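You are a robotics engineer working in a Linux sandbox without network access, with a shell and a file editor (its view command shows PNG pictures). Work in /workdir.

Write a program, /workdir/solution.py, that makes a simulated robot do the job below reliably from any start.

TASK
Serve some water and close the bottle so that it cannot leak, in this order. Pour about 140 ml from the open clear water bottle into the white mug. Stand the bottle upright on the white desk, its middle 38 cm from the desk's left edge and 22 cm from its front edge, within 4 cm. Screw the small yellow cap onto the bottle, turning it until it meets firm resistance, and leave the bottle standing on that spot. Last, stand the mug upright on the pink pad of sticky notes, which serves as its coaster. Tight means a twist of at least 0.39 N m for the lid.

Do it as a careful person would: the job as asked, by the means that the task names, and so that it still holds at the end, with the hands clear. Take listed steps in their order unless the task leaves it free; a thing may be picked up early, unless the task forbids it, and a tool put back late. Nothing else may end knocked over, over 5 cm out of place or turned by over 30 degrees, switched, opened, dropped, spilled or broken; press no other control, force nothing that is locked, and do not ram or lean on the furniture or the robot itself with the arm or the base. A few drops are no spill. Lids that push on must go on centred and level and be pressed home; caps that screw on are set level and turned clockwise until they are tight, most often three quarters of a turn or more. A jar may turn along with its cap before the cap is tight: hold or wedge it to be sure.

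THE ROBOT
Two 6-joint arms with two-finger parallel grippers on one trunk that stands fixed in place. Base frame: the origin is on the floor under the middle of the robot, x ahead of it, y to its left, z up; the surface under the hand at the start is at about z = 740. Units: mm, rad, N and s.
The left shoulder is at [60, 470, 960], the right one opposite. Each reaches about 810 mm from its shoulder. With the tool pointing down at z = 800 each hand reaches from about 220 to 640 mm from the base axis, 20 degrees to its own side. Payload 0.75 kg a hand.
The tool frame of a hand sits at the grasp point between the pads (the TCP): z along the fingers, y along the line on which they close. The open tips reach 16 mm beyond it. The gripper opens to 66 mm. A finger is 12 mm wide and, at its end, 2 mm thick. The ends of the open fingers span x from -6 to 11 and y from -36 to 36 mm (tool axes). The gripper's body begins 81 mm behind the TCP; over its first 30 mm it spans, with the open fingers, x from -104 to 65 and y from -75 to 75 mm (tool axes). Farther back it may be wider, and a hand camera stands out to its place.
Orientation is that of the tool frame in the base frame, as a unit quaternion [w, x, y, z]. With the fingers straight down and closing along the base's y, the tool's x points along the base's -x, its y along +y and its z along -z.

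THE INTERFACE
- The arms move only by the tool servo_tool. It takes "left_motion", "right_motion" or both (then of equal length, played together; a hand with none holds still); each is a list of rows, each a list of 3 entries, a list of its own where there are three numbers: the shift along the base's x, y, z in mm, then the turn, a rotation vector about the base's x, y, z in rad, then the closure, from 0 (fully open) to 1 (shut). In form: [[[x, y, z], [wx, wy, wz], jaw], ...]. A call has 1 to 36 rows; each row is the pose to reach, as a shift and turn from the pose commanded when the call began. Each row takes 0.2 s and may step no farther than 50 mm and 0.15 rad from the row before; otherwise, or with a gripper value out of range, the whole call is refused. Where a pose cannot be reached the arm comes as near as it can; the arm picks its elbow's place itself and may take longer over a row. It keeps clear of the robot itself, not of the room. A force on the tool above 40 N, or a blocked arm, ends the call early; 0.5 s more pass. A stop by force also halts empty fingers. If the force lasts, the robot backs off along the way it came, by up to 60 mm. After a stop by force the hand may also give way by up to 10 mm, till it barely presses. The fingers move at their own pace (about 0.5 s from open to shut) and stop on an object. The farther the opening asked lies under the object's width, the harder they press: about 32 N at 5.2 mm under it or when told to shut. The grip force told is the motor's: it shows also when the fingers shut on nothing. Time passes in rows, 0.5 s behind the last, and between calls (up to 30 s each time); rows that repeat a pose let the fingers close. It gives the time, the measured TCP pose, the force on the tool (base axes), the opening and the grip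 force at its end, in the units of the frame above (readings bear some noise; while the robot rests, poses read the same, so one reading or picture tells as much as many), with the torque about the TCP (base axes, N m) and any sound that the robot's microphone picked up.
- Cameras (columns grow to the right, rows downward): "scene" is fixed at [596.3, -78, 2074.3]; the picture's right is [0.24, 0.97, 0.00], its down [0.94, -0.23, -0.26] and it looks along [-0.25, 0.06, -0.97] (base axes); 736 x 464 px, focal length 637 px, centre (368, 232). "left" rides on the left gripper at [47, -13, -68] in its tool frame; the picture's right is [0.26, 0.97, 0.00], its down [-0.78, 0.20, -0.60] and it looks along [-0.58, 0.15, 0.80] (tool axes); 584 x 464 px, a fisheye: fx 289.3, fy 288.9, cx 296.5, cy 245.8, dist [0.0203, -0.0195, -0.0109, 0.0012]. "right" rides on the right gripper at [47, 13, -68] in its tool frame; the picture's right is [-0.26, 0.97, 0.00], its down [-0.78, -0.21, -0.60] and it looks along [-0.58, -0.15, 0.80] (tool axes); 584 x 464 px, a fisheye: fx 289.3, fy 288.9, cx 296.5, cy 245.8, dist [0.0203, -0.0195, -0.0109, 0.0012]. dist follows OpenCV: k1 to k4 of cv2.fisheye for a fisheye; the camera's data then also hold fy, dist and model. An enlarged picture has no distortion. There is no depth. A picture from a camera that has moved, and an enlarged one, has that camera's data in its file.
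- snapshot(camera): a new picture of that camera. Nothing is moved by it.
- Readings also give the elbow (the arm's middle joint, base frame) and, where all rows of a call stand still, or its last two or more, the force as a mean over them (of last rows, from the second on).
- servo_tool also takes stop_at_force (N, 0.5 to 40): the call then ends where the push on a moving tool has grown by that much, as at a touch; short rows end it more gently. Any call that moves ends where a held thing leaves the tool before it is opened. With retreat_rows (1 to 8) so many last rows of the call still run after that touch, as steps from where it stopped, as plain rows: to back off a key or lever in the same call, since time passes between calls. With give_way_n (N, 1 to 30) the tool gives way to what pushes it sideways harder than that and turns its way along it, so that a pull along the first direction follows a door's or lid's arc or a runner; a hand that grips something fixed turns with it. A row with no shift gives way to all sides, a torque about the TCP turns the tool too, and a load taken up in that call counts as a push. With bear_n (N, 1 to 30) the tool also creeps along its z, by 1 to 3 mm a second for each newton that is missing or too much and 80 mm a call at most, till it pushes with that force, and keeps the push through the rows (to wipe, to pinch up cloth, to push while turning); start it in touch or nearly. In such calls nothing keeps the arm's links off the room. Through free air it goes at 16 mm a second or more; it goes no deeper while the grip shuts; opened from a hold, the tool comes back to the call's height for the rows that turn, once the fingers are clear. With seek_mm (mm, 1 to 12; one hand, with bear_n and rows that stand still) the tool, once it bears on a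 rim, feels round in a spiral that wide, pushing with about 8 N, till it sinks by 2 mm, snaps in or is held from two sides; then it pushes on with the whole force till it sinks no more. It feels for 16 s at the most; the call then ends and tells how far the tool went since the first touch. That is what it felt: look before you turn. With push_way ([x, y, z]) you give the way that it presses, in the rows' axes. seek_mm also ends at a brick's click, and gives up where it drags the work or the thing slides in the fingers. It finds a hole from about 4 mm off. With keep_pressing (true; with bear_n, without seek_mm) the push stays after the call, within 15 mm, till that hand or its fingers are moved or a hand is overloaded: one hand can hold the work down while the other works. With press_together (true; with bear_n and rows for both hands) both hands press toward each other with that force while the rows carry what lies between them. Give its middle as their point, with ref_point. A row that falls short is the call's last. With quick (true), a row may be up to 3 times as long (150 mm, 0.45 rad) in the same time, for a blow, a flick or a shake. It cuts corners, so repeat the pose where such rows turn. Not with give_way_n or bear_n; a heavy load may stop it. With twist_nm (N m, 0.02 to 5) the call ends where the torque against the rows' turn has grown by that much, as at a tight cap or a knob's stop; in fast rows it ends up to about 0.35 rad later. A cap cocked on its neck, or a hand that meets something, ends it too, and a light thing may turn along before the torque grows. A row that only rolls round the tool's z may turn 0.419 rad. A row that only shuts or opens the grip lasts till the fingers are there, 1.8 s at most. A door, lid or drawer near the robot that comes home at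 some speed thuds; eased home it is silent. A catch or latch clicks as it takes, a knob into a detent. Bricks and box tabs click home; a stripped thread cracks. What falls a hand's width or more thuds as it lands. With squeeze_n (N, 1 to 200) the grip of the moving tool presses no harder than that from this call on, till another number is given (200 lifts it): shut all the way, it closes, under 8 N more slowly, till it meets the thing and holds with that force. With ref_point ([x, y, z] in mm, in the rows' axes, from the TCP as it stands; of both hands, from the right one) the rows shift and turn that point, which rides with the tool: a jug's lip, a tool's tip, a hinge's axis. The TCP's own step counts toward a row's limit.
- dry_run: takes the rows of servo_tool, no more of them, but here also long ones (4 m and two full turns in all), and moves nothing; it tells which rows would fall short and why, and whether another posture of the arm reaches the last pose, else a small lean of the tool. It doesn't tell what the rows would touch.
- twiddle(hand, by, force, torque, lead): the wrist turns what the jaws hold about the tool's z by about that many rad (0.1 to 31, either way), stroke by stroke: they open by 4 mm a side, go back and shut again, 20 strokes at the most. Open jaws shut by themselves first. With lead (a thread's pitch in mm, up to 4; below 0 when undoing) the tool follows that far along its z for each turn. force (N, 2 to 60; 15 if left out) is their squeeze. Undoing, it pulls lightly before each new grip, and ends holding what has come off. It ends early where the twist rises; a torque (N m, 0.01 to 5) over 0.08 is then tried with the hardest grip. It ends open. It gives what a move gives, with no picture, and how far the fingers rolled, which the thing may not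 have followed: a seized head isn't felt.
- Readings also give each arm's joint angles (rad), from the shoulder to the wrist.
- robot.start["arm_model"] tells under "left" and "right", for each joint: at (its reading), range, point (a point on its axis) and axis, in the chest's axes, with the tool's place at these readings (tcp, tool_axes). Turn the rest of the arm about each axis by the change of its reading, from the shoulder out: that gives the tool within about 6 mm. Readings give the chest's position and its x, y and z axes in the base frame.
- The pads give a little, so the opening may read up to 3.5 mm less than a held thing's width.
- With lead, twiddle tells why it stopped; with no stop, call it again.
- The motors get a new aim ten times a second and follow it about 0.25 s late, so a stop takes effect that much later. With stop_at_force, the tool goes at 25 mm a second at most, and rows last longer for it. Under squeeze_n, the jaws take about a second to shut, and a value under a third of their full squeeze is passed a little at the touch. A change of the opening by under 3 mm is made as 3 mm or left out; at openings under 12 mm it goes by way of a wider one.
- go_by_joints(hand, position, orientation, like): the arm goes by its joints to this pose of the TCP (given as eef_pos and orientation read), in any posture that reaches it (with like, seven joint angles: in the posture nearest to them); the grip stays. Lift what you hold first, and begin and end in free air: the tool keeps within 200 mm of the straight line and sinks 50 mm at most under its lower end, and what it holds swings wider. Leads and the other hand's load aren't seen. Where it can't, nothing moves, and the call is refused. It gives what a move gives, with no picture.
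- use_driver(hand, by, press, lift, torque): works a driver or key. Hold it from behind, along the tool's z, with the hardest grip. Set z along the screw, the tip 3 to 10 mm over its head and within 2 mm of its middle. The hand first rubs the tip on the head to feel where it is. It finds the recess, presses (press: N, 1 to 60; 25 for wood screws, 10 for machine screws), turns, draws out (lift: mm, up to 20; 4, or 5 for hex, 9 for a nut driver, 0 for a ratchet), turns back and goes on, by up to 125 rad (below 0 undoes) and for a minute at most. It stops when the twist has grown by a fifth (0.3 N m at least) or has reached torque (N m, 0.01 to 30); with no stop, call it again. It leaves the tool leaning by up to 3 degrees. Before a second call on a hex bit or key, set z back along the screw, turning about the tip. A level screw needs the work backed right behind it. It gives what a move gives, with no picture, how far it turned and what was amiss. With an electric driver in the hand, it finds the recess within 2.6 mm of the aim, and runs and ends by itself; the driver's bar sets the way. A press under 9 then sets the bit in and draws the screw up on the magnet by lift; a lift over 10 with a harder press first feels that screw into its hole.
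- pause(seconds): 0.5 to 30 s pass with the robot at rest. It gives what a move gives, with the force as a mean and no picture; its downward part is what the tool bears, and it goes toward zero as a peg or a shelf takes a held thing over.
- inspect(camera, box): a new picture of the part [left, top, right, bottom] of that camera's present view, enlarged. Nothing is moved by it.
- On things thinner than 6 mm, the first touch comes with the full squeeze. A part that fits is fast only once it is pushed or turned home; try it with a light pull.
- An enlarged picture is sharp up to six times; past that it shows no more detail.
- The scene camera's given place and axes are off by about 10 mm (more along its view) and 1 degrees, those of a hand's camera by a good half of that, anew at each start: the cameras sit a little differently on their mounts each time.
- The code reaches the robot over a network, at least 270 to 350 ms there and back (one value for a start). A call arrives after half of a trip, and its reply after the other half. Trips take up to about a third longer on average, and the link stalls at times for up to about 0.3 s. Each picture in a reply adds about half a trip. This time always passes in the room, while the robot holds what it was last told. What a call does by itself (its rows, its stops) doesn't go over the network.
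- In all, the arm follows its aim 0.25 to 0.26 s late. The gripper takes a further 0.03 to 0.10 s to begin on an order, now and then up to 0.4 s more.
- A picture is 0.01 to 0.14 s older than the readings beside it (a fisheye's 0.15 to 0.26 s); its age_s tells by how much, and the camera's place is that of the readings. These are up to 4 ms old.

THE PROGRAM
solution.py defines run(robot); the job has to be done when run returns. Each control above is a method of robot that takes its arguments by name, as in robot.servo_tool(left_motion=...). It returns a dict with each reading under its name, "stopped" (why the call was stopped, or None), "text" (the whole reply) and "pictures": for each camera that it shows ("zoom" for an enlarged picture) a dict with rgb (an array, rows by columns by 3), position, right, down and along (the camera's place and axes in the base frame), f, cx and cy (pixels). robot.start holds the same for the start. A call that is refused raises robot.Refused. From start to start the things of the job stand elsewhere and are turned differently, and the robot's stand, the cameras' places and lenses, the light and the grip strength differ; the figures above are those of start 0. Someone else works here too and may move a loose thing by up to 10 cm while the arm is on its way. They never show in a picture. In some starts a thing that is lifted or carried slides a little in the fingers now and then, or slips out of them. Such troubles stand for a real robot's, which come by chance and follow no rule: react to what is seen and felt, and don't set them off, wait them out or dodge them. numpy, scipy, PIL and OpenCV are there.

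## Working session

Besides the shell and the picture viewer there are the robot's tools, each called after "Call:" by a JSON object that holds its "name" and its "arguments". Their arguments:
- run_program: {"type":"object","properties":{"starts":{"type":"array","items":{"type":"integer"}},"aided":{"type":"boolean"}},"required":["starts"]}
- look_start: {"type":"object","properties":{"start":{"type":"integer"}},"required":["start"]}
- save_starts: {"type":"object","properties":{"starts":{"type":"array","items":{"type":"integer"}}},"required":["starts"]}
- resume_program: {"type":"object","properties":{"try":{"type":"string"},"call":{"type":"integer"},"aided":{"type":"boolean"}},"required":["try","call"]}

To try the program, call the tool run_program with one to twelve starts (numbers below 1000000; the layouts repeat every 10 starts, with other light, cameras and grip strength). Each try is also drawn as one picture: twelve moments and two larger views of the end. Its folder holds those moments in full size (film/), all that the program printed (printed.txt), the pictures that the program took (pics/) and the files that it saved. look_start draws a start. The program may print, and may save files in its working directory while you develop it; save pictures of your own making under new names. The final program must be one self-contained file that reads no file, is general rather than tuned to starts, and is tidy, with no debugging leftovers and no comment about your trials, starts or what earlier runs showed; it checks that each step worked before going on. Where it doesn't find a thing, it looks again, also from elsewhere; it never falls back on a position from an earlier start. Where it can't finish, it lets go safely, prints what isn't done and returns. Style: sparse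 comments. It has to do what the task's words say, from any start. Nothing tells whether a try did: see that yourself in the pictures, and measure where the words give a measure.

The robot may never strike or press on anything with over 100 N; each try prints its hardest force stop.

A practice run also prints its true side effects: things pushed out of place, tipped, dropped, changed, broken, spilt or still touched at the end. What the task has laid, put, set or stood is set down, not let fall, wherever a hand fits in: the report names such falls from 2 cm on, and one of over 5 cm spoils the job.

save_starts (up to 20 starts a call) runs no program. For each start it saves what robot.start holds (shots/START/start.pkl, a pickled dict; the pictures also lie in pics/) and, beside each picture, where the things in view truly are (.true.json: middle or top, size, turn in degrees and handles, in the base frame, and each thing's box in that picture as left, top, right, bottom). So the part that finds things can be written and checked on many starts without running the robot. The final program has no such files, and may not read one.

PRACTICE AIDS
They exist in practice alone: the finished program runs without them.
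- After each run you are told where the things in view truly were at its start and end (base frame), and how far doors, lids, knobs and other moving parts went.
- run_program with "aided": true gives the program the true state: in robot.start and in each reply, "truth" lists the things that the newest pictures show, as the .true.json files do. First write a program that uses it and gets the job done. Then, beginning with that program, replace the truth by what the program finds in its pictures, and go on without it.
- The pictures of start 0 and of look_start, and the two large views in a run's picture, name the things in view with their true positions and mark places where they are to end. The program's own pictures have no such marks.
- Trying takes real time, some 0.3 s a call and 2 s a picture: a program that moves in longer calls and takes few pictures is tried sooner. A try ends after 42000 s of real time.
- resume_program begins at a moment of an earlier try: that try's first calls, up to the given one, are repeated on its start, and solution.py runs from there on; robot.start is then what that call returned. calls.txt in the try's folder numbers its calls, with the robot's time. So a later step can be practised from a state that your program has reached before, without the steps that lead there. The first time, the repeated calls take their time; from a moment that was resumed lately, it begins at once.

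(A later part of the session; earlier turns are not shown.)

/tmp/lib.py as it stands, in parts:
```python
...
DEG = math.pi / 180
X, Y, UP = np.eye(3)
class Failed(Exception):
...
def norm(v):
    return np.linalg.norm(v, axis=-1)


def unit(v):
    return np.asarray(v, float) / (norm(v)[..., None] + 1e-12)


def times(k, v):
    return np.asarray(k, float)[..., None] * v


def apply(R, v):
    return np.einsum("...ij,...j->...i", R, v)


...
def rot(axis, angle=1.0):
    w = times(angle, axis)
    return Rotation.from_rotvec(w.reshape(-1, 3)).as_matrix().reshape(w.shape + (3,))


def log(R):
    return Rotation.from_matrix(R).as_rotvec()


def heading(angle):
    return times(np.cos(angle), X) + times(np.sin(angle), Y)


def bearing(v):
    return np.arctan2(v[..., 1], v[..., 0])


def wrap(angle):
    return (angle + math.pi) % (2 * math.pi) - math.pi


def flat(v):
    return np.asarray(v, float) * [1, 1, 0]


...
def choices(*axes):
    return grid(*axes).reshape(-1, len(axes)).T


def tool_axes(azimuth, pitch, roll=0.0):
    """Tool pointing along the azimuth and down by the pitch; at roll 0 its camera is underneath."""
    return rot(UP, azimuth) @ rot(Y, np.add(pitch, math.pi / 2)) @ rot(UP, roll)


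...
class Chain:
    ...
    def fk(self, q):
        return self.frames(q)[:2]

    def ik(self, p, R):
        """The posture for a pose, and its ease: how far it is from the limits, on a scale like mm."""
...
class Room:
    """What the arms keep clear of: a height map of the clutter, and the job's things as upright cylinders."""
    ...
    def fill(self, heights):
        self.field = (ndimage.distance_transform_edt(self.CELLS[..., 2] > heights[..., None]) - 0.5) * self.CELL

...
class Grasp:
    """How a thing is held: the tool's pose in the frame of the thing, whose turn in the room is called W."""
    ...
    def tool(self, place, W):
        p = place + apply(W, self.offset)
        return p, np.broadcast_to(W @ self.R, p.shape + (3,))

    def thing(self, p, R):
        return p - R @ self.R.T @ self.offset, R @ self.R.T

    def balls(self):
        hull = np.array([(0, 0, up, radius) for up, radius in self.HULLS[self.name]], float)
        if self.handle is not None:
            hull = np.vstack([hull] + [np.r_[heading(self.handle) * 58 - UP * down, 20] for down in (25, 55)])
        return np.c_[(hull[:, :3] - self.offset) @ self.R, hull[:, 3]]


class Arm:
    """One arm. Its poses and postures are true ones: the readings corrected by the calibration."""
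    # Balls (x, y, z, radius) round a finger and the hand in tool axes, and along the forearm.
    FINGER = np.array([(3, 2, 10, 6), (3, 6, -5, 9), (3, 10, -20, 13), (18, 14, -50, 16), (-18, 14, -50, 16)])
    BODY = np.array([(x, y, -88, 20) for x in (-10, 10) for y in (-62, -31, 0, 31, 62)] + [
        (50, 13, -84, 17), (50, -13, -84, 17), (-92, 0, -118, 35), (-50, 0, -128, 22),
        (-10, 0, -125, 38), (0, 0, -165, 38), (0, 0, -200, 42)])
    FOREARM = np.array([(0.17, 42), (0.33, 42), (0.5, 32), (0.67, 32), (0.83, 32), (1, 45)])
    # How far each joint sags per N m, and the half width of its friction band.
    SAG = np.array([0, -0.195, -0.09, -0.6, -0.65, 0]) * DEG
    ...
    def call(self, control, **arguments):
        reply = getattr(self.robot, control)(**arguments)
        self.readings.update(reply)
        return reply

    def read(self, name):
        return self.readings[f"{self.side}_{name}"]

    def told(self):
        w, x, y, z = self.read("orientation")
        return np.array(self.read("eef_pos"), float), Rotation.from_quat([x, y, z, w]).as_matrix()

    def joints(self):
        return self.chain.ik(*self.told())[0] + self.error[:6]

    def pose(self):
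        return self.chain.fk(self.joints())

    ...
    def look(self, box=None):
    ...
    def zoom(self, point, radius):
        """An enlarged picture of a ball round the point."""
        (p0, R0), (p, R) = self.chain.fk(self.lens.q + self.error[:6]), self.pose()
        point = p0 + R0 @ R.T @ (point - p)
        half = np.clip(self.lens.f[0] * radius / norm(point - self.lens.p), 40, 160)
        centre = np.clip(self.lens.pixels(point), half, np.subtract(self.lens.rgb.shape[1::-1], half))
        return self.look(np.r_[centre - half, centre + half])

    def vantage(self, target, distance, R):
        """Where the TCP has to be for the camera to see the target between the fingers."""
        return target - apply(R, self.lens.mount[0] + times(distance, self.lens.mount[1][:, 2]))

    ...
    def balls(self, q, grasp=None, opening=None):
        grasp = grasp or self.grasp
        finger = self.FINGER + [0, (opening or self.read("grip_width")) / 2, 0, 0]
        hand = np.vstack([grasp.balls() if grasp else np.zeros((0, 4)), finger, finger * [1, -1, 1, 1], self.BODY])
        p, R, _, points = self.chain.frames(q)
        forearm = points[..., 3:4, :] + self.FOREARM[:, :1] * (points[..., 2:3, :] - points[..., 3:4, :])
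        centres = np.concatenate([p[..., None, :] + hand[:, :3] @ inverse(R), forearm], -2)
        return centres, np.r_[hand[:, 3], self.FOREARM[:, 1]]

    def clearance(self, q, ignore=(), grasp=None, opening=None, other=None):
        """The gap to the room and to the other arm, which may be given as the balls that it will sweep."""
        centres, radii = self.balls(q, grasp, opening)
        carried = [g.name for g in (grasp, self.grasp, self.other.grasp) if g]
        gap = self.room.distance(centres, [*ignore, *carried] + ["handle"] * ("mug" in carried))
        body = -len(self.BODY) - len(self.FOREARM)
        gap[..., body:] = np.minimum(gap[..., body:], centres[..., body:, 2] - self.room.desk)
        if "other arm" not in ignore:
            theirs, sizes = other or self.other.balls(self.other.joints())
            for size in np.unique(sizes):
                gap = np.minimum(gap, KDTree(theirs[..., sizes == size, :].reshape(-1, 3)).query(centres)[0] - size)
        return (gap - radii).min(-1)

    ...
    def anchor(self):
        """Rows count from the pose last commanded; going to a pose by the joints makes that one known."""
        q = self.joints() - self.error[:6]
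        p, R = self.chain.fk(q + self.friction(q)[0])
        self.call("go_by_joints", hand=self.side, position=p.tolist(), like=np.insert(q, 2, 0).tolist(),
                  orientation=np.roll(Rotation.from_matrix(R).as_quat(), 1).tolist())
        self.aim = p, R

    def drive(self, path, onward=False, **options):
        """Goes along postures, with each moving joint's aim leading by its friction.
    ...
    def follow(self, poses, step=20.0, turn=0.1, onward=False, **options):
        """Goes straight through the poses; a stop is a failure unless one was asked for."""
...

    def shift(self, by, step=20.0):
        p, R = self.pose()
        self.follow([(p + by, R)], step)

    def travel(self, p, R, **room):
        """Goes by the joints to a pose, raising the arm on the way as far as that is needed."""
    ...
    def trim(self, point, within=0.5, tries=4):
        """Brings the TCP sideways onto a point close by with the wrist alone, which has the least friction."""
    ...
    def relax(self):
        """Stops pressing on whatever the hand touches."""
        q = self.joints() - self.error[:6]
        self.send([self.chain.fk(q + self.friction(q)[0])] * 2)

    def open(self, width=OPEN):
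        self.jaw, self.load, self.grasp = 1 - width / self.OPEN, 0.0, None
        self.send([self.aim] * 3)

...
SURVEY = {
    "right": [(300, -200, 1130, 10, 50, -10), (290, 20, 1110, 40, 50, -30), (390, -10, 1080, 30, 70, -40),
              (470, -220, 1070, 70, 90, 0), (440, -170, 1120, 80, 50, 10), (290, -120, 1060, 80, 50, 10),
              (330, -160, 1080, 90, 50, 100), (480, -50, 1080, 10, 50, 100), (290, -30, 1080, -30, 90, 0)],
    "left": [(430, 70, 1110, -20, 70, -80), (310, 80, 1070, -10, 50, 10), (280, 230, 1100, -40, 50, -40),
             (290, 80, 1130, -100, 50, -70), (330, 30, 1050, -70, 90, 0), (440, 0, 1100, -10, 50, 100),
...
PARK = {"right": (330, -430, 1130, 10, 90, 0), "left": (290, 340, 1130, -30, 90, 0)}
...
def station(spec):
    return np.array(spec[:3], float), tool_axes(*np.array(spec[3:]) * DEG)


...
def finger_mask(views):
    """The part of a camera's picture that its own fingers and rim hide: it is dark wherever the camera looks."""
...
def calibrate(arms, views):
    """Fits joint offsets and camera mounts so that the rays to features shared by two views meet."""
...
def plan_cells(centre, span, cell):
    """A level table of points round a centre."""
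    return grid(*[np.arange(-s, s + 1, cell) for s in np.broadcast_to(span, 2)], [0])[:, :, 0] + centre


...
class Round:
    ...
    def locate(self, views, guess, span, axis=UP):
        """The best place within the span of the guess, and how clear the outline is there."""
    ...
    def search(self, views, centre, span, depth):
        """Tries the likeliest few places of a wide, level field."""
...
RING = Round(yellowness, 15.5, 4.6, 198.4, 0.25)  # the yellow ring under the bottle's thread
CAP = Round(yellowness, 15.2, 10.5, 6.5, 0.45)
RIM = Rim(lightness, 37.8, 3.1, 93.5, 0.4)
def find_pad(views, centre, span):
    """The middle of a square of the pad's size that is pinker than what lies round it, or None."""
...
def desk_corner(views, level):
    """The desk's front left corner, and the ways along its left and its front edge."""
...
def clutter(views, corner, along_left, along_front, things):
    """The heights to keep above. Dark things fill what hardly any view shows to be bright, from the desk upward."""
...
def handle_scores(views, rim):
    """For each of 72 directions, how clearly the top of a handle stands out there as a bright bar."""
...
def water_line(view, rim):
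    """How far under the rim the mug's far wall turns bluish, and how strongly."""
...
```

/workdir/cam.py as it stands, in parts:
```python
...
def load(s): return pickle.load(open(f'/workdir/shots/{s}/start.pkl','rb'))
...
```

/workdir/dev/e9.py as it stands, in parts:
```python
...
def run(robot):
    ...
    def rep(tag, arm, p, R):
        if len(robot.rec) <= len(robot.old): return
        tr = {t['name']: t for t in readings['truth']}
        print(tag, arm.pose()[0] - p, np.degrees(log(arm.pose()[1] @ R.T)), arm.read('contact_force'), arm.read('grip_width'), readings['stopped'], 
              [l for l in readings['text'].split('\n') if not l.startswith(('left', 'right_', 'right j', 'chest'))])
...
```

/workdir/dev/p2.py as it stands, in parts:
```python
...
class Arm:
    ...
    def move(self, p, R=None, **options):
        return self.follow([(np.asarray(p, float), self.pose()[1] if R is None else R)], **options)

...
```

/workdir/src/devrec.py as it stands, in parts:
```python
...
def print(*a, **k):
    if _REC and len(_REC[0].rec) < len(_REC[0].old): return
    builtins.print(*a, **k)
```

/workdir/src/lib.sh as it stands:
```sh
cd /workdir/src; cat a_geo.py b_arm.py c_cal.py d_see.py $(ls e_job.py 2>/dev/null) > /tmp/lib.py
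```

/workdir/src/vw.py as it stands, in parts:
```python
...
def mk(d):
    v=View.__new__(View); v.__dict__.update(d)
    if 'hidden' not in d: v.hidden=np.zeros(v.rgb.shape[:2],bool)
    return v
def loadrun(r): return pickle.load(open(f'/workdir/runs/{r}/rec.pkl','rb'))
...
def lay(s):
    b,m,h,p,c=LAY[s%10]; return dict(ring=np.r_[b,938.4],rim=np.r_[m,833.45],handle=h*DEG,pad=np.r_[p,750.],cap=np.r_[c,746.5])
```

View /tmp/a.png

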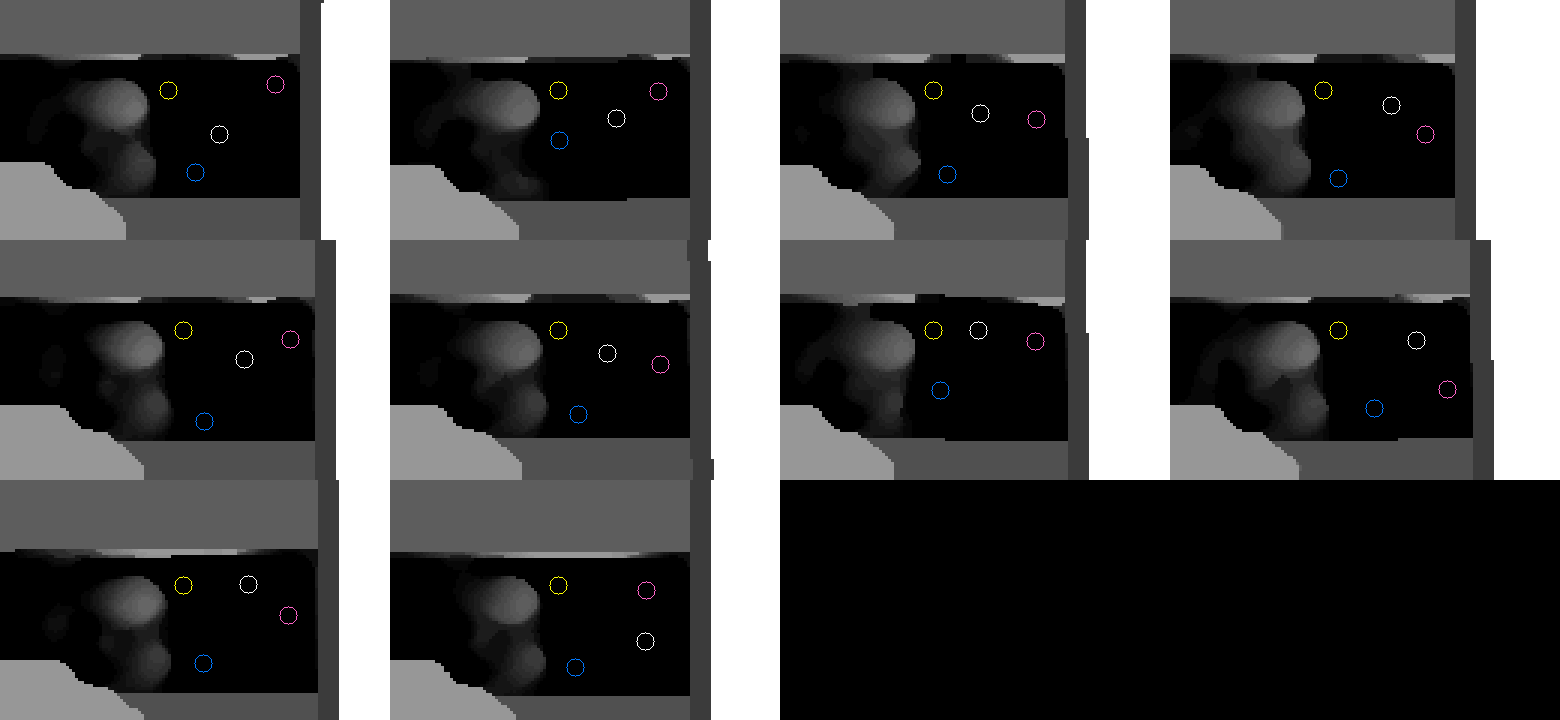

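```bash
cd /workdir/src; cat > e_job.py <<'EOF'


# ---------------------------------------------------------------- the job

WANTED = 140.0  # ml
FROM_FRONT, FROM_LEFT = 220.0, 380.0
TIGHT = 0.55  # N m: the 0.39 asked for, the wrist's own friction and a reserve
SEATED = 14.6  # from the ring's middle to that of a cap that is set on, and to the lip
OUTLINES = {"bottle": RING, "mug": RIM, "cap": CAP}
# The heights over a grasp from which to look, the squeeze, the openings that mean a hold, and the weight in kg.
PICKS = {"bottle": ((195, 137), 20, (48, 63), 0.3), "mug": ((150, 75), 32, (0.6, 9), 0.42), "cap": ((150, 50), 15, (27, 35), 0.0)}


def best(options, what):
    """Of (margin, penalty, choice) options, the choice whose margin less its penalty is the widest."""
    good = [o for o in options if o[0] > 3]
    if not good:
        raise Failed(f"there is no room {what}")
    return max(good, key=lambda o: o[0] - o[1])[2]


def turned(azimuth):
    return rot(UP, azimuth)


def side_grasp(height, pitch):
    return Grasp("bottle", UP * (height - RING.height), tool_axes(0, pitch * DEG), Arm.OPEN)


def cap_grasp(lean):
    R = tool_axes(0, (90 - lean) * DEG)
    return Grasp("cap", -R[:, 2] * (12.3 + lean / 14), R, 52)


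def pouring(grasp, rim, azimuth, tilt):
    """The tool's pose with the bottle tipped to its left and the lip coming down over the mug."""
    W = turned(azimuth) @ rot(X, -np.asarray(tilt) * DEG)
    back = 8 + 130 * np.maximum(1 - np.asarray(tilt) / 60, 0) ** 1.5
    high = 22 + 190 * np.maximum(1 - np.asarray(tilt) / 85, 0) ** 1.5
    lip = rim - times(back, heading(azimuth + math.pi / 2)) + times(high, UP)
    return grasp.tool(lip - apply(W, [0, 11, SEATED]), W)


class Job:
    def __init__(self, robot):
        self.room, readings = Room(), dict(robot.start)
        self.left, self.right = self.arms = [Arm(robot, readings, self.room, side) for side in ("left", "right")]
        self.left.other, self.right.other = self.right, self.left
        self.places, self.goal = self.room.places, None
        self.poured, self.tipping = 0.0, None

    # -- looking

    def park(self, arm):
        if norm(arm.pose()[0] - PARK[arm.side][:3]) > 20:
            arm.travel(*station(PARK[arm.side]))

    def survey(self):
        for arm in self.arms:
            self.park(arm)
            arm.anchor()
        views = []
        for arm in self.arms[::-1]:
            own = []
            for spec in SURVEY[arm.side]:
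                arm.travel(*station(spec))
                own.append(arm.look())
            self.park(arm)
            arm.lens, arm.fingers = own[0], finger_mask(own)
            for view in own:
                view.hidden = arm.fingers
            views += own
        print("calibration", calibrate(self.arms, views))
        middle, span = np.array([440, 20, self.room.desk]), (260, 330)
        found = {name: shape.search(views, middle + UP * shape.height, span, 9) for name, shape in OUTLINES.items()}
        print(found)
        for name, (place, score) in found.items():
            if score < OUTLINES[name].clear:
                raise Failed(f"the {name} wasn't found")
        self.room.desk = np.mean([place[2] - OUTLINES[name].height for name, (place, _) in found.items()]) - 1.5
        pad = find_pad(views, flat(middle) + UP * (self.room.desk + 10), span)
        if pad is None:
            raise Failed("the pad wasn't found")
        self.places.update({name: place for name, (place, _) in found.items()}, pad=pad)
        corner, along_left, along_front = desk_corner(views, self.room.desk)
        self.goal = corner + FROM_FRONT * along_left + FROM_LEFT * along_front
        self.room.fill(clutter(views, corner, along_left, along_front, self.places.values()))
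        self.see_handle(views)
        print(self.places, self.goal, self.room.desk)

    def see_handle(self, views):
        scores = handle_scores(views, self.places["mug"])
        if scores.max() > 0.2:
            self.room.handle = scores.argmax() * 5 * DEG
        print("handle", scores.max(), scores.argmax() * 5)

    def find(self, arm, name):
        """Looks for a thing that isn't where it was, from one place after another."""
        self.room.lost.add(name)
        views, old = [], self.places[name]
        for spec in sorted(SURVEY[arm.side], key=lambda s: norm(station(s)[0] + station(s)[1][:, 2] * 150 - old)):
            try:
                arm.travel(*station(spec))
            except Failed:
                continue
            views.append(arm.look())
            if len(views) < 3:
                continue
            span = 70 + 25 * len(views)
            if name == "pad":
                place = find_pad(views, old, span + 60)
            else:
                shape = OUTLINES[name]
                place, score = shape.search(views, flat(old) + UP * (self.room.desk + shape.height), span, 6)
                print("find", name, place, score)
                place = place if score > shape.clear else None
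            if place is not None:
                self.places[name] = place
                self.room.lost.discard(name)
                if name == "mug":
                    self.room.handle = None
                    self.see_handle(views)
                return
        raise Failed(f"the {name} wasn't found again")

    def still_there(self, arm, name):
        """Takes a close look at a thing, and looks for it if it has gone."""
        shape, old = OUTLINES[name], self.places[name]
        view = arm.zoom(old, 1.5 * shape.radius + 18)
        place, score = shape.locate([view], old, (14, 14, 5 * (abs(unit(old - view.p)[2]) < 0.5)))
        print("look", arm.side, name, place, place - old, round(score, 2))
        if score < shape.clear or norm(place - old) > 13:
            self.find(arm, name)
            return False
        self.places[name] = place
        if name == "mug" and self.room.handle is None:
            self.see_handle([view])
        return True

    # -- taking, carrying and setting down

    def radial(self, arm, place):
        return bearing(place - arm.chain.shoulder)

    def reach(self, arm, grasp, place, azimuths, ignore=(), **room):
        """The margins for coming down to a thing at each of the azimuths."""
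        rises = np.linspace(0, PICKS[grasp.name][0][0], 6)
        p, R = grasp.tool(place + times(rises, UP), turned(azimuths)[:, None])
        return arm.margins(p, R, ignore=[grasp.name, *ignore], opening=grasp.opening, **room)

    def take(self, arm, name, plan, squeeze=None):
        """Comes down on a thing, looking at it on the way, and grips it. The plan gives grasp and azimuth."""
        (high, low), newtons, (least, most), _ = PICKS[name]
        for _ in range(6):
            if name in self.room.lost:
                self.find(arm, name)
            grasp, azimuth = plan()
            arm.jaw = 1 - grasp.opening / Arm.OPEN

            def over(rise):
                return grasp.tool(self.places[name] + UP * rise, turned(azimuth))

            arm.travel(*over(high))
            if not self.still_there(arm, name):
                continue
            arm.follow([over(low)])
            if not (self.centre(arm, name) if name == "cap" else self.still_there(arm, name)):
                continue
            arm.follow([over(low), over(low / 2)], turn=0.13)
            arm.trim(over(low / 2)[0])
            arm.follow([over(0)], step=12)
            arm.trim(over(0)[0], within=1)
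            width = arm.shut(squeeze or newtons)
            print("took", name, width, arm.pose()[0] - over(0)[0], np.degrees(azimuth))
            if least < width < most:
                grasp.offset[2] += arm.pose()[0][2] - over(0)[0][2]
                return grasp
            arm.open(grasp.opening)
            arm.follow([over(high)])
        raise Failed(f"the {name} couldn't be gripped")

    def centre(self, arm, name):
        """Finds a thing from two opposite rolls of the wrist, which cancels the camera's bias."""
        q, found = arm.joints(), []
        for roll in (math.pi / 2, -math.pi / 2):
            arm.roll(roll)
            if not self.still_there(arm, name):
                return False
            found.append(self.places[name])
        self.places[name] = np.mean(found, axis=0)
        arm.roll(q[5] if name == "cap" else arm.joints()[5])
        return True

    def lift(self, arm, name, plan):
        if not arm.grasp:
            arm.grasp, arm.load = self.take(arm, name, plan), PICKS[name][3]
            if name == "mug" and self.room.handle is not None:
                arm.grasp.handle = self.room.handle - self.azimuth(arm)
            arm.shift(UP * 25, step=10)
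        least, most = PICKS[name][2]
        if not least < arm.read("grip_width") < most:
            raise Failed(f"the {name} has slipped out")

    def azimuth(self, arm):
        return bearing(arm.grasp.thing(*arm.pose())[1][:, 0])

    def carrying(self, arm, ends, azimuths):
        """Ways to take a held thing upright to each end: (margin, penalty, (azimuth, poses)) for three heights."""
        grasp, now = arm.grasp, self.azimuth(arm)
        start, floor = grasp.thing(*arm.pose())[0], self.room.desk + OUTLINES[grasp.name].height
        part = np.r_[0, np.linspace(0, 1, 12), 1]
        for rise, extra in itertools.product((35, 125, 240), (0, -2 * math.pi, 2 * math.pi)):
            places = start + part[:, None] * (ends - start)[:, None]
            places[:, 1:-1, 2] = np.maximum(places[:, 1:-1, 2], floor + rise)
            swing = wrap(azimuths - now) + extra
            p, R = grasp.tool(places, turned(now + swing[:, None] * part))
            for i, margin in enumerate(arm.margins(p[:, 1:], R[:, 1:], ignore=["pad"])):
                yield margin, rise / 12 + abs(swing[i]), (azimuths[i], list(zip(p[i, 1:], R[i, 1:])))

    def set_down(self, arm, place, azimuth):
        """Lowers a held thing till it stands, and lets go."""
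        grasp = arm.grasp
        p, R = grasp.tool(place, turned(azimuth))
        arm.follow([(p + UP * 12, R)], step=10)
        for depth in (7, 14, 21):
            arm.follow([(p - UP * depth, R)], step=4, onward=True)
            print("lowered", depth, arm.pose()[0] - p, np.degrees(log(arm.pose()[1] @ R.T)), arm.read("contact_force"))
            if arm.pose()[0][2] > p[2] - depth + 3.5:
                break
        else:
            raise Failed(f"the {grasp.name} found nothing to stand on")
        arm.load = 0.0
        arm.relax()
        self.places[grasp.name] = flat(grasp.thing(*arm.pose())[0]) + UP * place[2]
        if grasp.name == "mug":
            self.room.handle = None if grasp.handle is None else grasp.handle + azimuth
        self.let_go(arm, grasp)

    def let_go(self, arm, grasp):
        arm.open(grasp.opening)
        p, R = arm.pose()
        if grasp.name == "bottle":
            p = p - flat(R[:, 2]) * 45 + UP * 45
            arm.follow([(p, R), (p + UP * 110, R)], step=15)
        else:
            arm.follow([(p + UP * 60, R)], step=15)

    # -- the mug

    def plan_mug(self, target):
        """A grasp on the rim, away from the handle, with which the mug can also be set down on the target."""
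        arm, rim, options = self.left, self.places["mug"], []
        azimuths = np.arange(-180, 180, 10) * DEG
        for pitch, side in itertools.product((90, 75, 60), (1, -1)):
            grasp = Grasp("mug", (0, 37.4 * side, -18.5), tool_axes(0, pitch * DEG), 40)
            there = self.reach(arm, grasp, target, azimuths, ["handle", "pad", "other arm"]).max()
            here = self.reach(arm, grasp, rim, azimuths, ["other arm"] + ["handle"] * (self.room.handle is None))
            options += [(min(m, there), (90 - pitch) / 4 + abs(wrap(a - self.radial(arm, rim))), (grasp, a))
                        for m, a in zip(here, azimuths)]
        return best(options, "to take the mug")

    def move_mug(self, target):
        """Takes the mug to a place for its rim, given by a function so that it can be looked at again."""
        arm, azimuths = self.left, np.arange(-180, 180, 10) * DEG
        self.lift(arm, "mug", lambda: self.plan_mug(target(False)))
        for _ in range(4):
            place = target(False)
            hover = place + UP * 30 + 95 * unit(flat(arm.grasp.thing(*arm.pose())[0] - place))
            there = dict(zip(azimuths, self.reach(arm, arm.grasp, place, azimuths, ["pad"])))
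            azimuth, poses = best([(min(m, there[c[0]]), penalty, c) for m, penalty, c in
                                   self.carrying(arm, np.tile(hover, (len(azimuths), 1)), azimuths)], "to carry the mug")
            arm.follow(poses, step=14, turn=0.07)
            if norm(target(True) - place) < 25:
                place = target(False)
                arm.follow([arm.grasp.tool(place + UP * 30, turned(azimuth))], step=12)
                return self.set_down(arm, place, azimuth)
        raise Failed("the mug's place keeps changing")

    def on_pad(self, look):
        if look:
            self.see_pad()
        return self.places["pad"] + UP * (RIM.height + 1.5)

    def see_pad(self):
        old = self.places["pad"]
        for arm in self.arms[::-1]:
            place = find_pad([arm.look()], old, 120)
            print("pad", arm.side, place, old)
            if place is not None and norm(place - old) < 20:
                self.places["pad"] = (place + old) / 2
                return
        self.find(self.right, "pad")

    def serve(self):
        self.park(self.right)
        if not self.left.grasp and norm(flat(self.places["mug"] - self.places["pad"])) > 20:
            self.right.travel(*station(LOOKOUT))
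        self.move_mug(self.on_pad)
        self.left.shift(UP * 60)
        self.still_there(self.left, "mug")
        if norm(flat(self.places["mug"] - self.places["pad"])) > 20:
            raise Failed("the mug isn't on the pad")

    # -- pouring

    def spot(self):
        """Where the ring is to be: over the goal, or a little nearer if the cap would be hard to reach there."""
        way = flat(self.right.chain.shoulder - self.goal)
        return self.goal + unit(way) * np.clip(norm(way) - 535, 0, 22) + UP * (RING.height + 1.5)

    def pour_margins(self, grasp):
        azimuths = self.radial(self.right, self.places["mug"]) + np.arange(-90, -10, 5) * DEG
        p, R = pouring(grasp, self.places["mug"], azimuths[:, None], np.r_[0:105:15])
        return azimuths, self.right.margins(p, R, grasp=grasp, opening=58, ignore=["mug", "other arm"])

    def plan_bottle(self, ahead=True):
        """A grasp from the side with which the bottle can also be poured from and stood on its spot."""
        arm, options, sides = self.right, [], np.arange(-70, -5, 5) * DEG
        for pitch in (20, 15, 27):
            grasp, ring = side_grasp(98, pitch), self.places["bottle"]
            later = self.reach(arm, grasp, self.spot(), self.radial(arm, self.spot()) + sides, ["other arm"]).max()
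            if ahead:
                later = min(later, self.pour_margins(grasp)[1].max())
            here = self.reach(arm, grasp, ring, self.radial(arm, ring) + sides, ["other arm"])
            options += [(min(m, later + 10 * (later > 3)), abs(pitch - 20) / 2 + 5 * abs(side + 0.5),
                         (grasp, self.radial(arm, ring) + side)) for m, side in zip(here, sides)]
        return best(options, "to handle the bottle")

    def plan_watch(self, way, other=None):
        """A pose of the left hand whose camera looks into the mug from about the given side."""
        arm, rim = self.left, self.places["mug"]
        azimuth, pitch, distance = choices(np.arange(-180, 180, 10) * DEG, (84, 90, 96), (230, 270, 310))
        R = tool_axes(azimuth, pitch * DEG)
        p = arm.vantage(rim - UP * 15, distance, R)
        off = np.abs(wrap(bearing(p + apply(R, arm.lens.mount[0]) - rim) - way))
        margins = arm.margins(p[:, None], R[:, None], other=other) - 100 * (off > 100 * DEG)
        return best(zip(margins, 8 * off ** 2 + distance / 15 + abs(pitch - 90) / 3, zip(p, R)), "to look into the mug")

    def make_room(self):
        """Sets the mug aside if it stands where it can't be poured into, or in the way of the bottle."""
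        def workable():
            try:
                self.plan_bottle()
                self.plan_hold(self.spot())
            except Failed:
                return False
            return norm(flat(self.places["mug"] - self.spot())) > 92

        if self.left.grasp is None and workable():
            return
        rim, handle, free = self.places["mug"], self.room.handle, []
        cells = plan_cells(flat(self.spot()) + [-30, 170, self.room.desk + RIM.height + 1.5], 90, 30).reshape(-1, 3)
        for place in sorted(cells, key=lambda c: norm(c - cells.mean(0))):
            self.places["mug"], self.room.handle = place, None
            if self.room.distance(flat(place) + UP * (self.room.desk + 5), ["mug", "handle"]) > 60 and workable():
                free.append(place)
                break
        self.places["mug"], self.room.handle = rim, handle
        if not free:
            raise Failed("there is no room to pour")
        self.park(self.right)
        self.move_mug(lambda look: free[0])

    def gauge(self):
        """The water in the mug in ml, as the left camera sees it."""
        old = self.places["mug"]
        view = self.left.zoom(old, 62)
        rim, score = RIM.locate([view], old, (8, 8, 0))
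        if score < RIM.clear or norm(rim - old) > 8:
            self.room.lost.add("mug")
            raise Failed("the mug has been moved")
        rim = RIM.locate([view], rim, (3, 3, 5))[0]
        depth, strength = water_line(view, rim)
        print("gauge", rim, round(score, 2), depth, round(strength, 3), self.left.readings["time"])
        return 3.9 * (88 - depth) if strength > 0.014 else 0.0

    def tip(self, tilts, **options):
        grasp, (rim, azimuth, _) = self.right.grasp, self.tipping
        self.tipping = rim, azimuth, tilts[-1]
        self.right.follow([pouring(grasp, rim, azimuth, tilt) for tilt in tilts], **options)

    def untip(self):
        if self.tipping:
            self.tip(np.linspace(self.tipping[2], 0, 16)[1:], turn=0.13)
            self.tipping = None

    def pour(self):
        arm = self.right
        if "mug" in self.room.lost:
            self.find(self.left, "mug")
        if not arm.grasp:
            self.make_room()
            self.left.travel(*self.plan_watch(self.radial(self.left, self.places["mug"]) + math.pi))
            if not self.still_there(self.left, "mug"):
                raise Failed("the mug has been moved")
            self.park(self.left)
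        self.lift(arm, "bottle", self.plan_bottle)
        azimuths, margins = self.pour_margins(arm.grasp)
        starts = arm.grasp.thing_place(*pouring(arm.grasp, self.places["mug"], azimuths, 0))
        there, radial = dict(zip(azimuths, margins)), self.radial(arm, self.places["mug"])
        azimuth, poses = best([(min(m, there[c[0]]), penalty + 5 * abs(c[0] - radial + 0.7), c)
                               for m, penalty, c in self.carrying(arm, starts, azimuths)], "to pour")
        arm.follow(poses, step=16, turn=0.08)
        sweep = arm.chain.ik(*pouring(arm.grasp, self.places["mug"], azimuth, np.r_[0:105:15]))[0]
        self.left.travel(*self.plan_watch(azimuth + math.pi / 2, arm.balls(sweep)))
        if not self.still_there(self.left, "mug"):
            raise Failed("the mug has been moved")
        self.poured = max(self.poured, self.gauge())
        self.tipping, tilt = (self.places["mug"], azimuth, 0), 45.0
        self.tip(np.linspace(0, tilt, 10))
        for _ in range(4):
            self.tip([tilt])
            while self.poured < WANTED - 6 and tilt < 108:
                tilt += np.clip((WANTED - self.poured) / 3.2, 3.5, 22) / np.interp(tilt, [50, 70, 78, 83], [5, 7, 15, 22])
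                self.tip([tilt], onward=True)
                self.poured = max(self.poured, self.gauge())
                print("tilt", round(tilt, 1), self.poured, arm.pose()[0] - arm.chain.fk(arm.goal)[0])
            self.tip([tilt - 7, tilt - 14], turn=0.13)
            arm.load = 0.16
            arm.call("pause", seconds=1.5)
            self.poured = self.gauge() or self.poured
            if self.poured > WANTED - 10 or tilt >= 108:
                break
        self.untip()
        print(f"poured about {self.poured:.0f} ml")

    def stand(self):
        arm = self.right
        self.park(self.left)
        self.lift(arm, "bottle", lambda: self.plan_bottle(False))
        spot = self.spot()
        azimuths = self.radial(arm, spot) + np.arange(-70, -5, 5) * DEG
        there = dict(zip(azimuths, self.reach(arm, arm.grasp, spot, azimuths)))
        azimuth, poses = best([(min(m, there[c[0]]), penalty, c) for m, penalty, c in
                               self.carrying(arm, np.tile(spot + UP * 30, (len(azimuths), 1)), azimuths)], "to stand the bottle")
        arm.follow(poses, step=16, turn=0.08)
        self.set_down(arm, spot, azimuth)
        self.still_there(arm, "bottle")
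        if norm(flat(self.places["bottle"] - self.goal)) > 32:
            raise Failed("the bottle isn't on its spot")

    # -- the cap

    def plan_strokes(self, ring):
        """The least lean that gives the hand a good stroke over the bottle, and that stroke's azimuths."""
        arm = self.right
        azimuths = self.radial(arm, ring) + np.arange(165, -166, -5) * DEG
        for lean in (0, 6, 10, 14, 18, 22):
            grasp = cap_grasp(lean)
            p, R = grasp.tool(ring + times([SEATED - 3, 32], UP), turned(azimuths)[:, None])
            runs = ndimage.label(arm.margins(p, R, ignore=["bottle", "other arm"], opening=46) > 2)[0]
            stroke = azimuths[runs == np.bincount(runs, runs > 0).argmax()] if runs.any() else []
            if len(stroke) > 18:
                return lean, stroke
        raise Failed("there is no room to turn the cap")

    def plan_hold(self, ring):
        """A grasp with which the left hand steadies the bottle under the turning right one."""
        lean, stroke = self.plan_strokes(ring)
        sweep = self.right.chain.ik(*cap_grasp(lean).tool(ring + UP * SEATED, turned(stroke[::6])))[0]
        other, options = self.right.balls(sweep, cap_grasp(lean), 46), []
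        azimuths = self.radial(self.left, ring) + np.arange(-80, 81, 5) * DEG
        for height, pitch in itertools.product((105, 122), (15, 8, 24)):
            grasp = side_grasp(height, pitch)
            p, R = grasp.tool(ring, turned(azimuths)[:, None])
            margins = np.minimum(self.reach(self.left, grasp, ring, azimuths, ["other arm"]),
                                 self.left.margins(p, R, ignore=["bottle"], other=other))
            options += [(m, abs(pitch - 15) / 3 + (height - 105) / 2, (grasp, a)) for m, a in zip(margins, azimuths)]
        return best(options, "to hold the bottle")

    def plan_cap(self, lean):
        arm, place = self.right, self.places["cap"]
        sides = np.arange(-150, 151, 10) * DEG
        margins = self.reach(arm, cap_grasp(lean), place, self.radial(arm, place) + sides)
        return best([(m, 3 * abs(side + 1.2 * (lean == 0)), (cap_grasp(lean), self.radial(arm, place) + side))
                     for m, side in zip(margins, sides)], "to take the cap")

    def twist(self):
        """The torque with which the cap resists."""
        along = self.right.told()[1][:, 2]
        return float(np.dot(self.right.read("torque"), along) / along[2])

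    def seat(self, stroke):
        """Sets the cap level on the bottle's neck."""
        arm = self.right

        def over(rise):
            return arm.grasp.tool(self.places["bottle"] + UP * (SEATED + rise), turned(stroke[0]))

        middle = arm.grasp.tool(self.places["bottle"] + UP * (SEATED + 17), turned(stroke.mean()))
        arm.travel(middle[0] + UP * 30, middle[1], ignore=["bottle"])
        arm.follow([middle], step=10)
        if not self.centre(arm, "bottle"):
            raise Failed("the bottle has been moved")
        arm.turn_to(*over(12))
        arm.follow([over(8.5)], step=2)
        arm.trim(over(8.5)[0], within=0.4)
        arm.follow([over(-3)], step=1.5)
        rest = arm.pose()[0] - over(0)[0]
        print("seated", rest)
        if rest[2] > 3.5:
            arm.shift(UP * 20)
            raise Failed("the cap didn't go on the neck")

    def screw(self, stroke):
        """Turns the cap clockwise, stroke by stroke, till it resists firmly."""
        arm, grasp, total = self.right, self.right.grasp, 0.0
        while total < 1080:
            place, W = grasp.thing(*arm.pose())
            start, angle = stroke[0] + wrap(bearing(W[:, 0]) - stroke[0]), 0.0
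            arm.shut(32)

            def at(degrees):
                return grasp.tool(place - UP * (1 + degrees / 120), turned(start - degrees * DEG))

            span, firm = (start - stroke[-1]) / DEG, self.twist() > 0.2
            while angle < span - 1:
                onward, angle = angle > 0, min(angle + (4 if firm else 60), span)
                stopped = arm.follow([at(angle)], turn=0.07, onward=onward, twist_nm=0.5 if firm else 0.18)
                if stopped:
                    angle = angle + wrap(start - angle * DEG - self.azimuth(arm)) / DEG
                firm = firm or bool(stopped) or self.twist() > 0.2
                print("turn", round(total + angle), round(self.twist(), 2), stopped, arm.pose()[0] - at(angle)[0], self.left.read("torque"))
                if self.twist() > TIGHT:
                    return total + angle
            total += angle
            arm.relax()
            place = grasp.thing(*arm.pose())[0]
            arm.open(46)
            arm.follow([grasp.tool(place, turned(a)) for a in stroke[::-1]], turn=0.14)
            arm.grasp = grasp
        raise Failed("the cap doesn't get tight")

    def close(self):
        arm = self.right
        lean, stroke = self.plan_strokes(self.places["bottle"])
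        self.lift(arm, "cap", lambda: self.plan_cap(lean))
        if self.left.jaw < 1:
            self.park(arm)
            self.hold = self.take(self.left, "bottle", lambda: self.plan_hold(self.places["bottle"]), 26)
        self.seat(stroke)
        print("turned", self.screw(stroke))
        arm.relax()
        del self.places["cap"]
        self.let_go(arm, arm.grasp)
        self.park(arm)
        self.let_go(self.left, self.hold)

    def finish(self):
        for arm in self.arms:
            self.park(arm)

    def recover(self):
        self.untip()


LOOKOUT = (330, -30, 1100, 60, 50, 0)


def run(robot):
    job = Job(robot)
    steps = [("looking round", job.survey), ("pouring", job.pour), ("standing the bottle", job.stand),
             ("closing the bottle", job.close), ("standing the mug on the pad", job.serve), ("clearing the hands", job.finish)]
    for i, (what, step) in enumerate(steps):
        for _ in range(TRIES):
            try:
                print("==", what, job.left.readings["time"])
                step()
                break
            except (Failed, robot.Refused) as trouble:
                print(f"{what}: {trouble}")
                job.recover()
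        else:
            print("Not done:", ", ".join(name for name, _ in steps[i:]))
            return
    print("Done.")


TRIES = 1
EOF
python3 - <<'EOF'
s=open('/workdir/src/b_arm.py').read()
s=s.replace('''        return p - R @ self.R.T @ self.offset, R @ self.R.T
''','''        return p - apply(R @ self.R.T, self.offset), R @ self.R.T
''')
s=s.replace('''    def shift(self, by''','''    def roll(self, angle):
        """Turns the last joint alone to an angle."""
        q = self.joints()
        self.drive(np.linspace(q, np.r_[q[:5], angle], 2 + int(abs(angle - q[5]) / 0.135))[1:])

    def turn_to(self, p, R):
        """Goes by the joints to a pose close by that may be rolled far from the present one."""
        q, goal = self.joints(), self.chain.ik(p, R)[0]
        self.drive(np.linspace(q, goal, 3 + int(np.abs(goal - q).max() / 0.12))[1:])

    def shift(self, by''')
open('/workdir/src/b_arm.py','w').write(s)
s=open('/workdir/src/e_job.py').read()
s=s.replace("starts = arm.grasp.thing_place(*pouring(arm.grasp, self.places[\"mug\"], azimuths, 0))","starts = arm.grasp.thing(*pouring(arm.grasp, self.places[\"mug\"], azimuths, 0))[0]")
open('/workdir/src/e_job.py','w').write(s)
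EOF
sh lib.sh
cat > /workdir/src/offline.py <<'EOF'
import sys; sys.path.insert(0,'/workdir/src')
from vw import *
import lib
from fake import Fake
D=loadrun('019_start10'); ROOMS=pickle.load(open('/workdir/rooms.pkl','rb'))
LENS={s:mk([v for v in D['V']['survey'] if v['side']==s][0]) for s in ('left','right')}
class F(Fake):
    def go_by_joints(self,**k): return dict(self.state,stopped=None)
class J(Job):
    def __init__(self,s,move=None,verbose=False):
        self.f=F(D['start']); self.f.thing={}
        super().__init__(self.f); T=lay(s); c,a,b,H=ROOMS[s]
        for arm in self.arms: arm.lens=LENS[arm.side]; arm.SAG=arm.SAG*0; arm.BAND=arm.BAND*0; arm.BAND_PER_NM=arm.BAND_PER_NM*0
        for arm in self.arms: self.park(arm)
        self.places.update(bottle=T['ring'],mug=T['rim'],cap=T['cap'],pad=T['pad']); self.room.handle=T['handle']
        if move: 
            self.places[move[0]]=self.places[move[0]]+move[1]
        self.goal=flat(T['cap'])+[120,60,738.5]; self.room.fill(H); self.room.desk=738.5; self.ml=0; self.tw=0
        for arm in self.arms:
            def shut(n,arm=arm):
                self.f.thing[arm.side]={20:56,26:56,32:3 if arm.side=='left' else 30,15:30}[n]
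                return Arm.shut(arm,n)
            arm.shut=shut
            def opn(width=66,arm=arm):
                self.f.thing[arm.side]=0; Arm.open(arm,width)
            arm.open=opn
    def still_there(self,arm,name): return True
    def see_pad(self): pass
    def gauge(self):
        if self.tipping: self.ml=max(self.ml,(self.tipping[2]-88)*22)
        return self.ml
    def twist(self):
        a=self.azimuth(self.right)
        if self.right.jaw==1 and self.last is not None: self.tw+=max(0,wrap(self.last-a))/DEG if abs(wrap(self.last-a))<1.1 and wrap(self.last-a)>0 else 0
        self.last=a
        return 0.05+max(0,self.tw-245)*0.025
    last=None
    def set_down(self,arm,place,azimuth):
        g=arm.grasp; arm.follow([g.tool(place,turned(azimuth))]); self.places[g.name]=place
        if g.name=='mug': self.room.handle=None if g.handle is None else g.handle+azimuth
        lib.print('set down',g.name,place,np.degrees(azimuth))
        self.let_go(arm,g)
def trial(s,move=None,verbose=False):
    lib.print=print if verbose else (lambda *a,**k:None)
    j=J(s,move); t=time.time()
    for name in ('pour','stand','close','serve','finish'):
        try: getattr(j,name)()
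        except Failed as e:
            if verbose:
                import traceback; traceback.print_exc()
            return f'{name}: {e}'
    return f'ok robot {j.f.state["time"]:.0f}s calls {j.f.calls} cpu {time.time()-t:.1f}'
if __name__=='__main__':
    for s in map(int,sys.argv[1:]): print(s,trial(s,verbose=len(sys.argv)==2))
EOF
python3 offline.py 0 | cut -c1-200
```

```text
took bottle 56 [ 0. -0.  0.] 24.319744559290868
tilt 49.4 0.0 [0. 0. 0.]
tilt 53.8 0.0 [0. 0. 0.]
tilt 57.9 0.0 [-0. -0.  0.]
tilt 61.7 0.0 [0. 0. 0.]
tilt 65.3 0.0 [-0. -0.  0.]
tilt 68.6 0.0 [0. 0. 0.]
tilt 71.8 0.0 [ 0. -0. -0.]
tilt 74.3 0.0 [-0. -0.  0.]
tilt 76.3 0.0 [ 0.  0. -0.]
tilt 77.9 0.0 [ 0.  0. -0.]
tilt 79.4 0.0 [-0. -0.  0.]
tilt 80.7 0.0 [ 0. -0.  0.]
tilt 81.9 0.0 [-0.  0.  0.]
tilt 82.9 0.0 [ 0. -0.  0.]
tilt 83.9 0.0 [ 0. -0. -0.]
tilt 84.9 0.0 [0. 0. 0.]
tilt 85.9 0.0 [-0. -0. -0.]
tilt 86.9 0.0 [-0.  0.  0.]
tilt 87.9 0.0 [0. 0. 0.]
tilt 88.9 20.878510930092517 [ 0.  0. -0.]
tilt 89.9 42.87851093009252 [-0. -0.  0.]
tilt 90.9 64.87851093009252 [0. 0. 0.]
tilt 91.9 86.87851093009252 [0. 0. 0.]
tilt 92.7 103.4789762644385 [-0. -0.  0.]
tilt 93.2 114.89179618180148 [0. 0. 0.]
tilt 93.6 122.73810987498845 [0. 0. 0.]
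tilt 93.8 128.13245053905442 [ 0. -0. -0.]
tilt 94.0 131.8410597455998 [ 0. -0.  0.]
tilt 94.2 135.34105974559975 [ 0. -0. -0.]
poured about 135 ml
set down bottle [420.  -80.  938.4] 27.290610042638534
took cap 30 [-0.  0.  0.] 73.9726266148964
took bottle 56 [ 0. -0. -0.] -11.793429684910475
seated [ 0.  0. -3.]
turn 60 0.05 None [ 0.    0.   -0.01] [0.03, 0.05, -0.01]
turn 120 0.05 None [ 0.  0. -0.] [0.03, 0.05, -0.01]
turn 180 0.05 None [0. 0. 0.] [0.03, 0.05, -0.01]
turn 240 0.05 None [ 0. -0.  0.] [0.03, 0.05, -0.01]
turn 300 1.43 None [ 0. -0.  0.] [0.03, 0.05, -0.01]
turned 300.0
took mug 3 [ 0. -0.  0.] 20.0
set down mug [283. 219. 845.] 20.0
0 ok robot 245s calls 101 cpu 2.5
```

```bash
cd /workdir/src; python3 offline.py 0 1 2 3 4 5 6 7 8 9 | cut -c1-200
```

```text
0 ok robot 245s calls 101 cpu 2.6
1 ok robot 265s calls 103 cpu 2.7
2 serve: the left hand finds no clear way to [414. -39. 965.]Traceback (most recent call last):
  File "/workdir/src/offline.py", line 54, in <module>
    for s in map(int,sys.argv[1:]): print(s,trial(s,verbose=len(sys.argv)==2))
                                            ~~~~~^^^^^^^^^^^^^^^^^^^^^^^^^^^^
  File "/workdir/src/offline.py", line 47, in trial
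    try: getattr(j,name)()
         ~~~~~~~~~~~~~~~^^
  File "/tmp/lib.py", line 1097, in pour
    self.make_room()
    ~~~~~~~~~~~~~~^^
  File "/tmp/lib.py", line 1060, in make_room
    if self.room.distance(flat(place) + UP * (self.room.desk + 5), ["mug", "handle"]) > 60 and workable():
       ~~~~~~~~~~~~~~~~~~^^^^^^^^^^^^^^^^^^^^^^^^^^^^^^^^^^^^^^^^^^^^^^^^^^^^^^^^^^^^
  File "/tmp/lib.py", line 197, in distance
    gap = ndimage.map_coordinates(self.field, np.moveaxis(index, -1, 0), order=1, mode="nearest")
    raise RuntimeError('input and output rank must be > 0')
RuntimeError: input and output rank must be > 0
```

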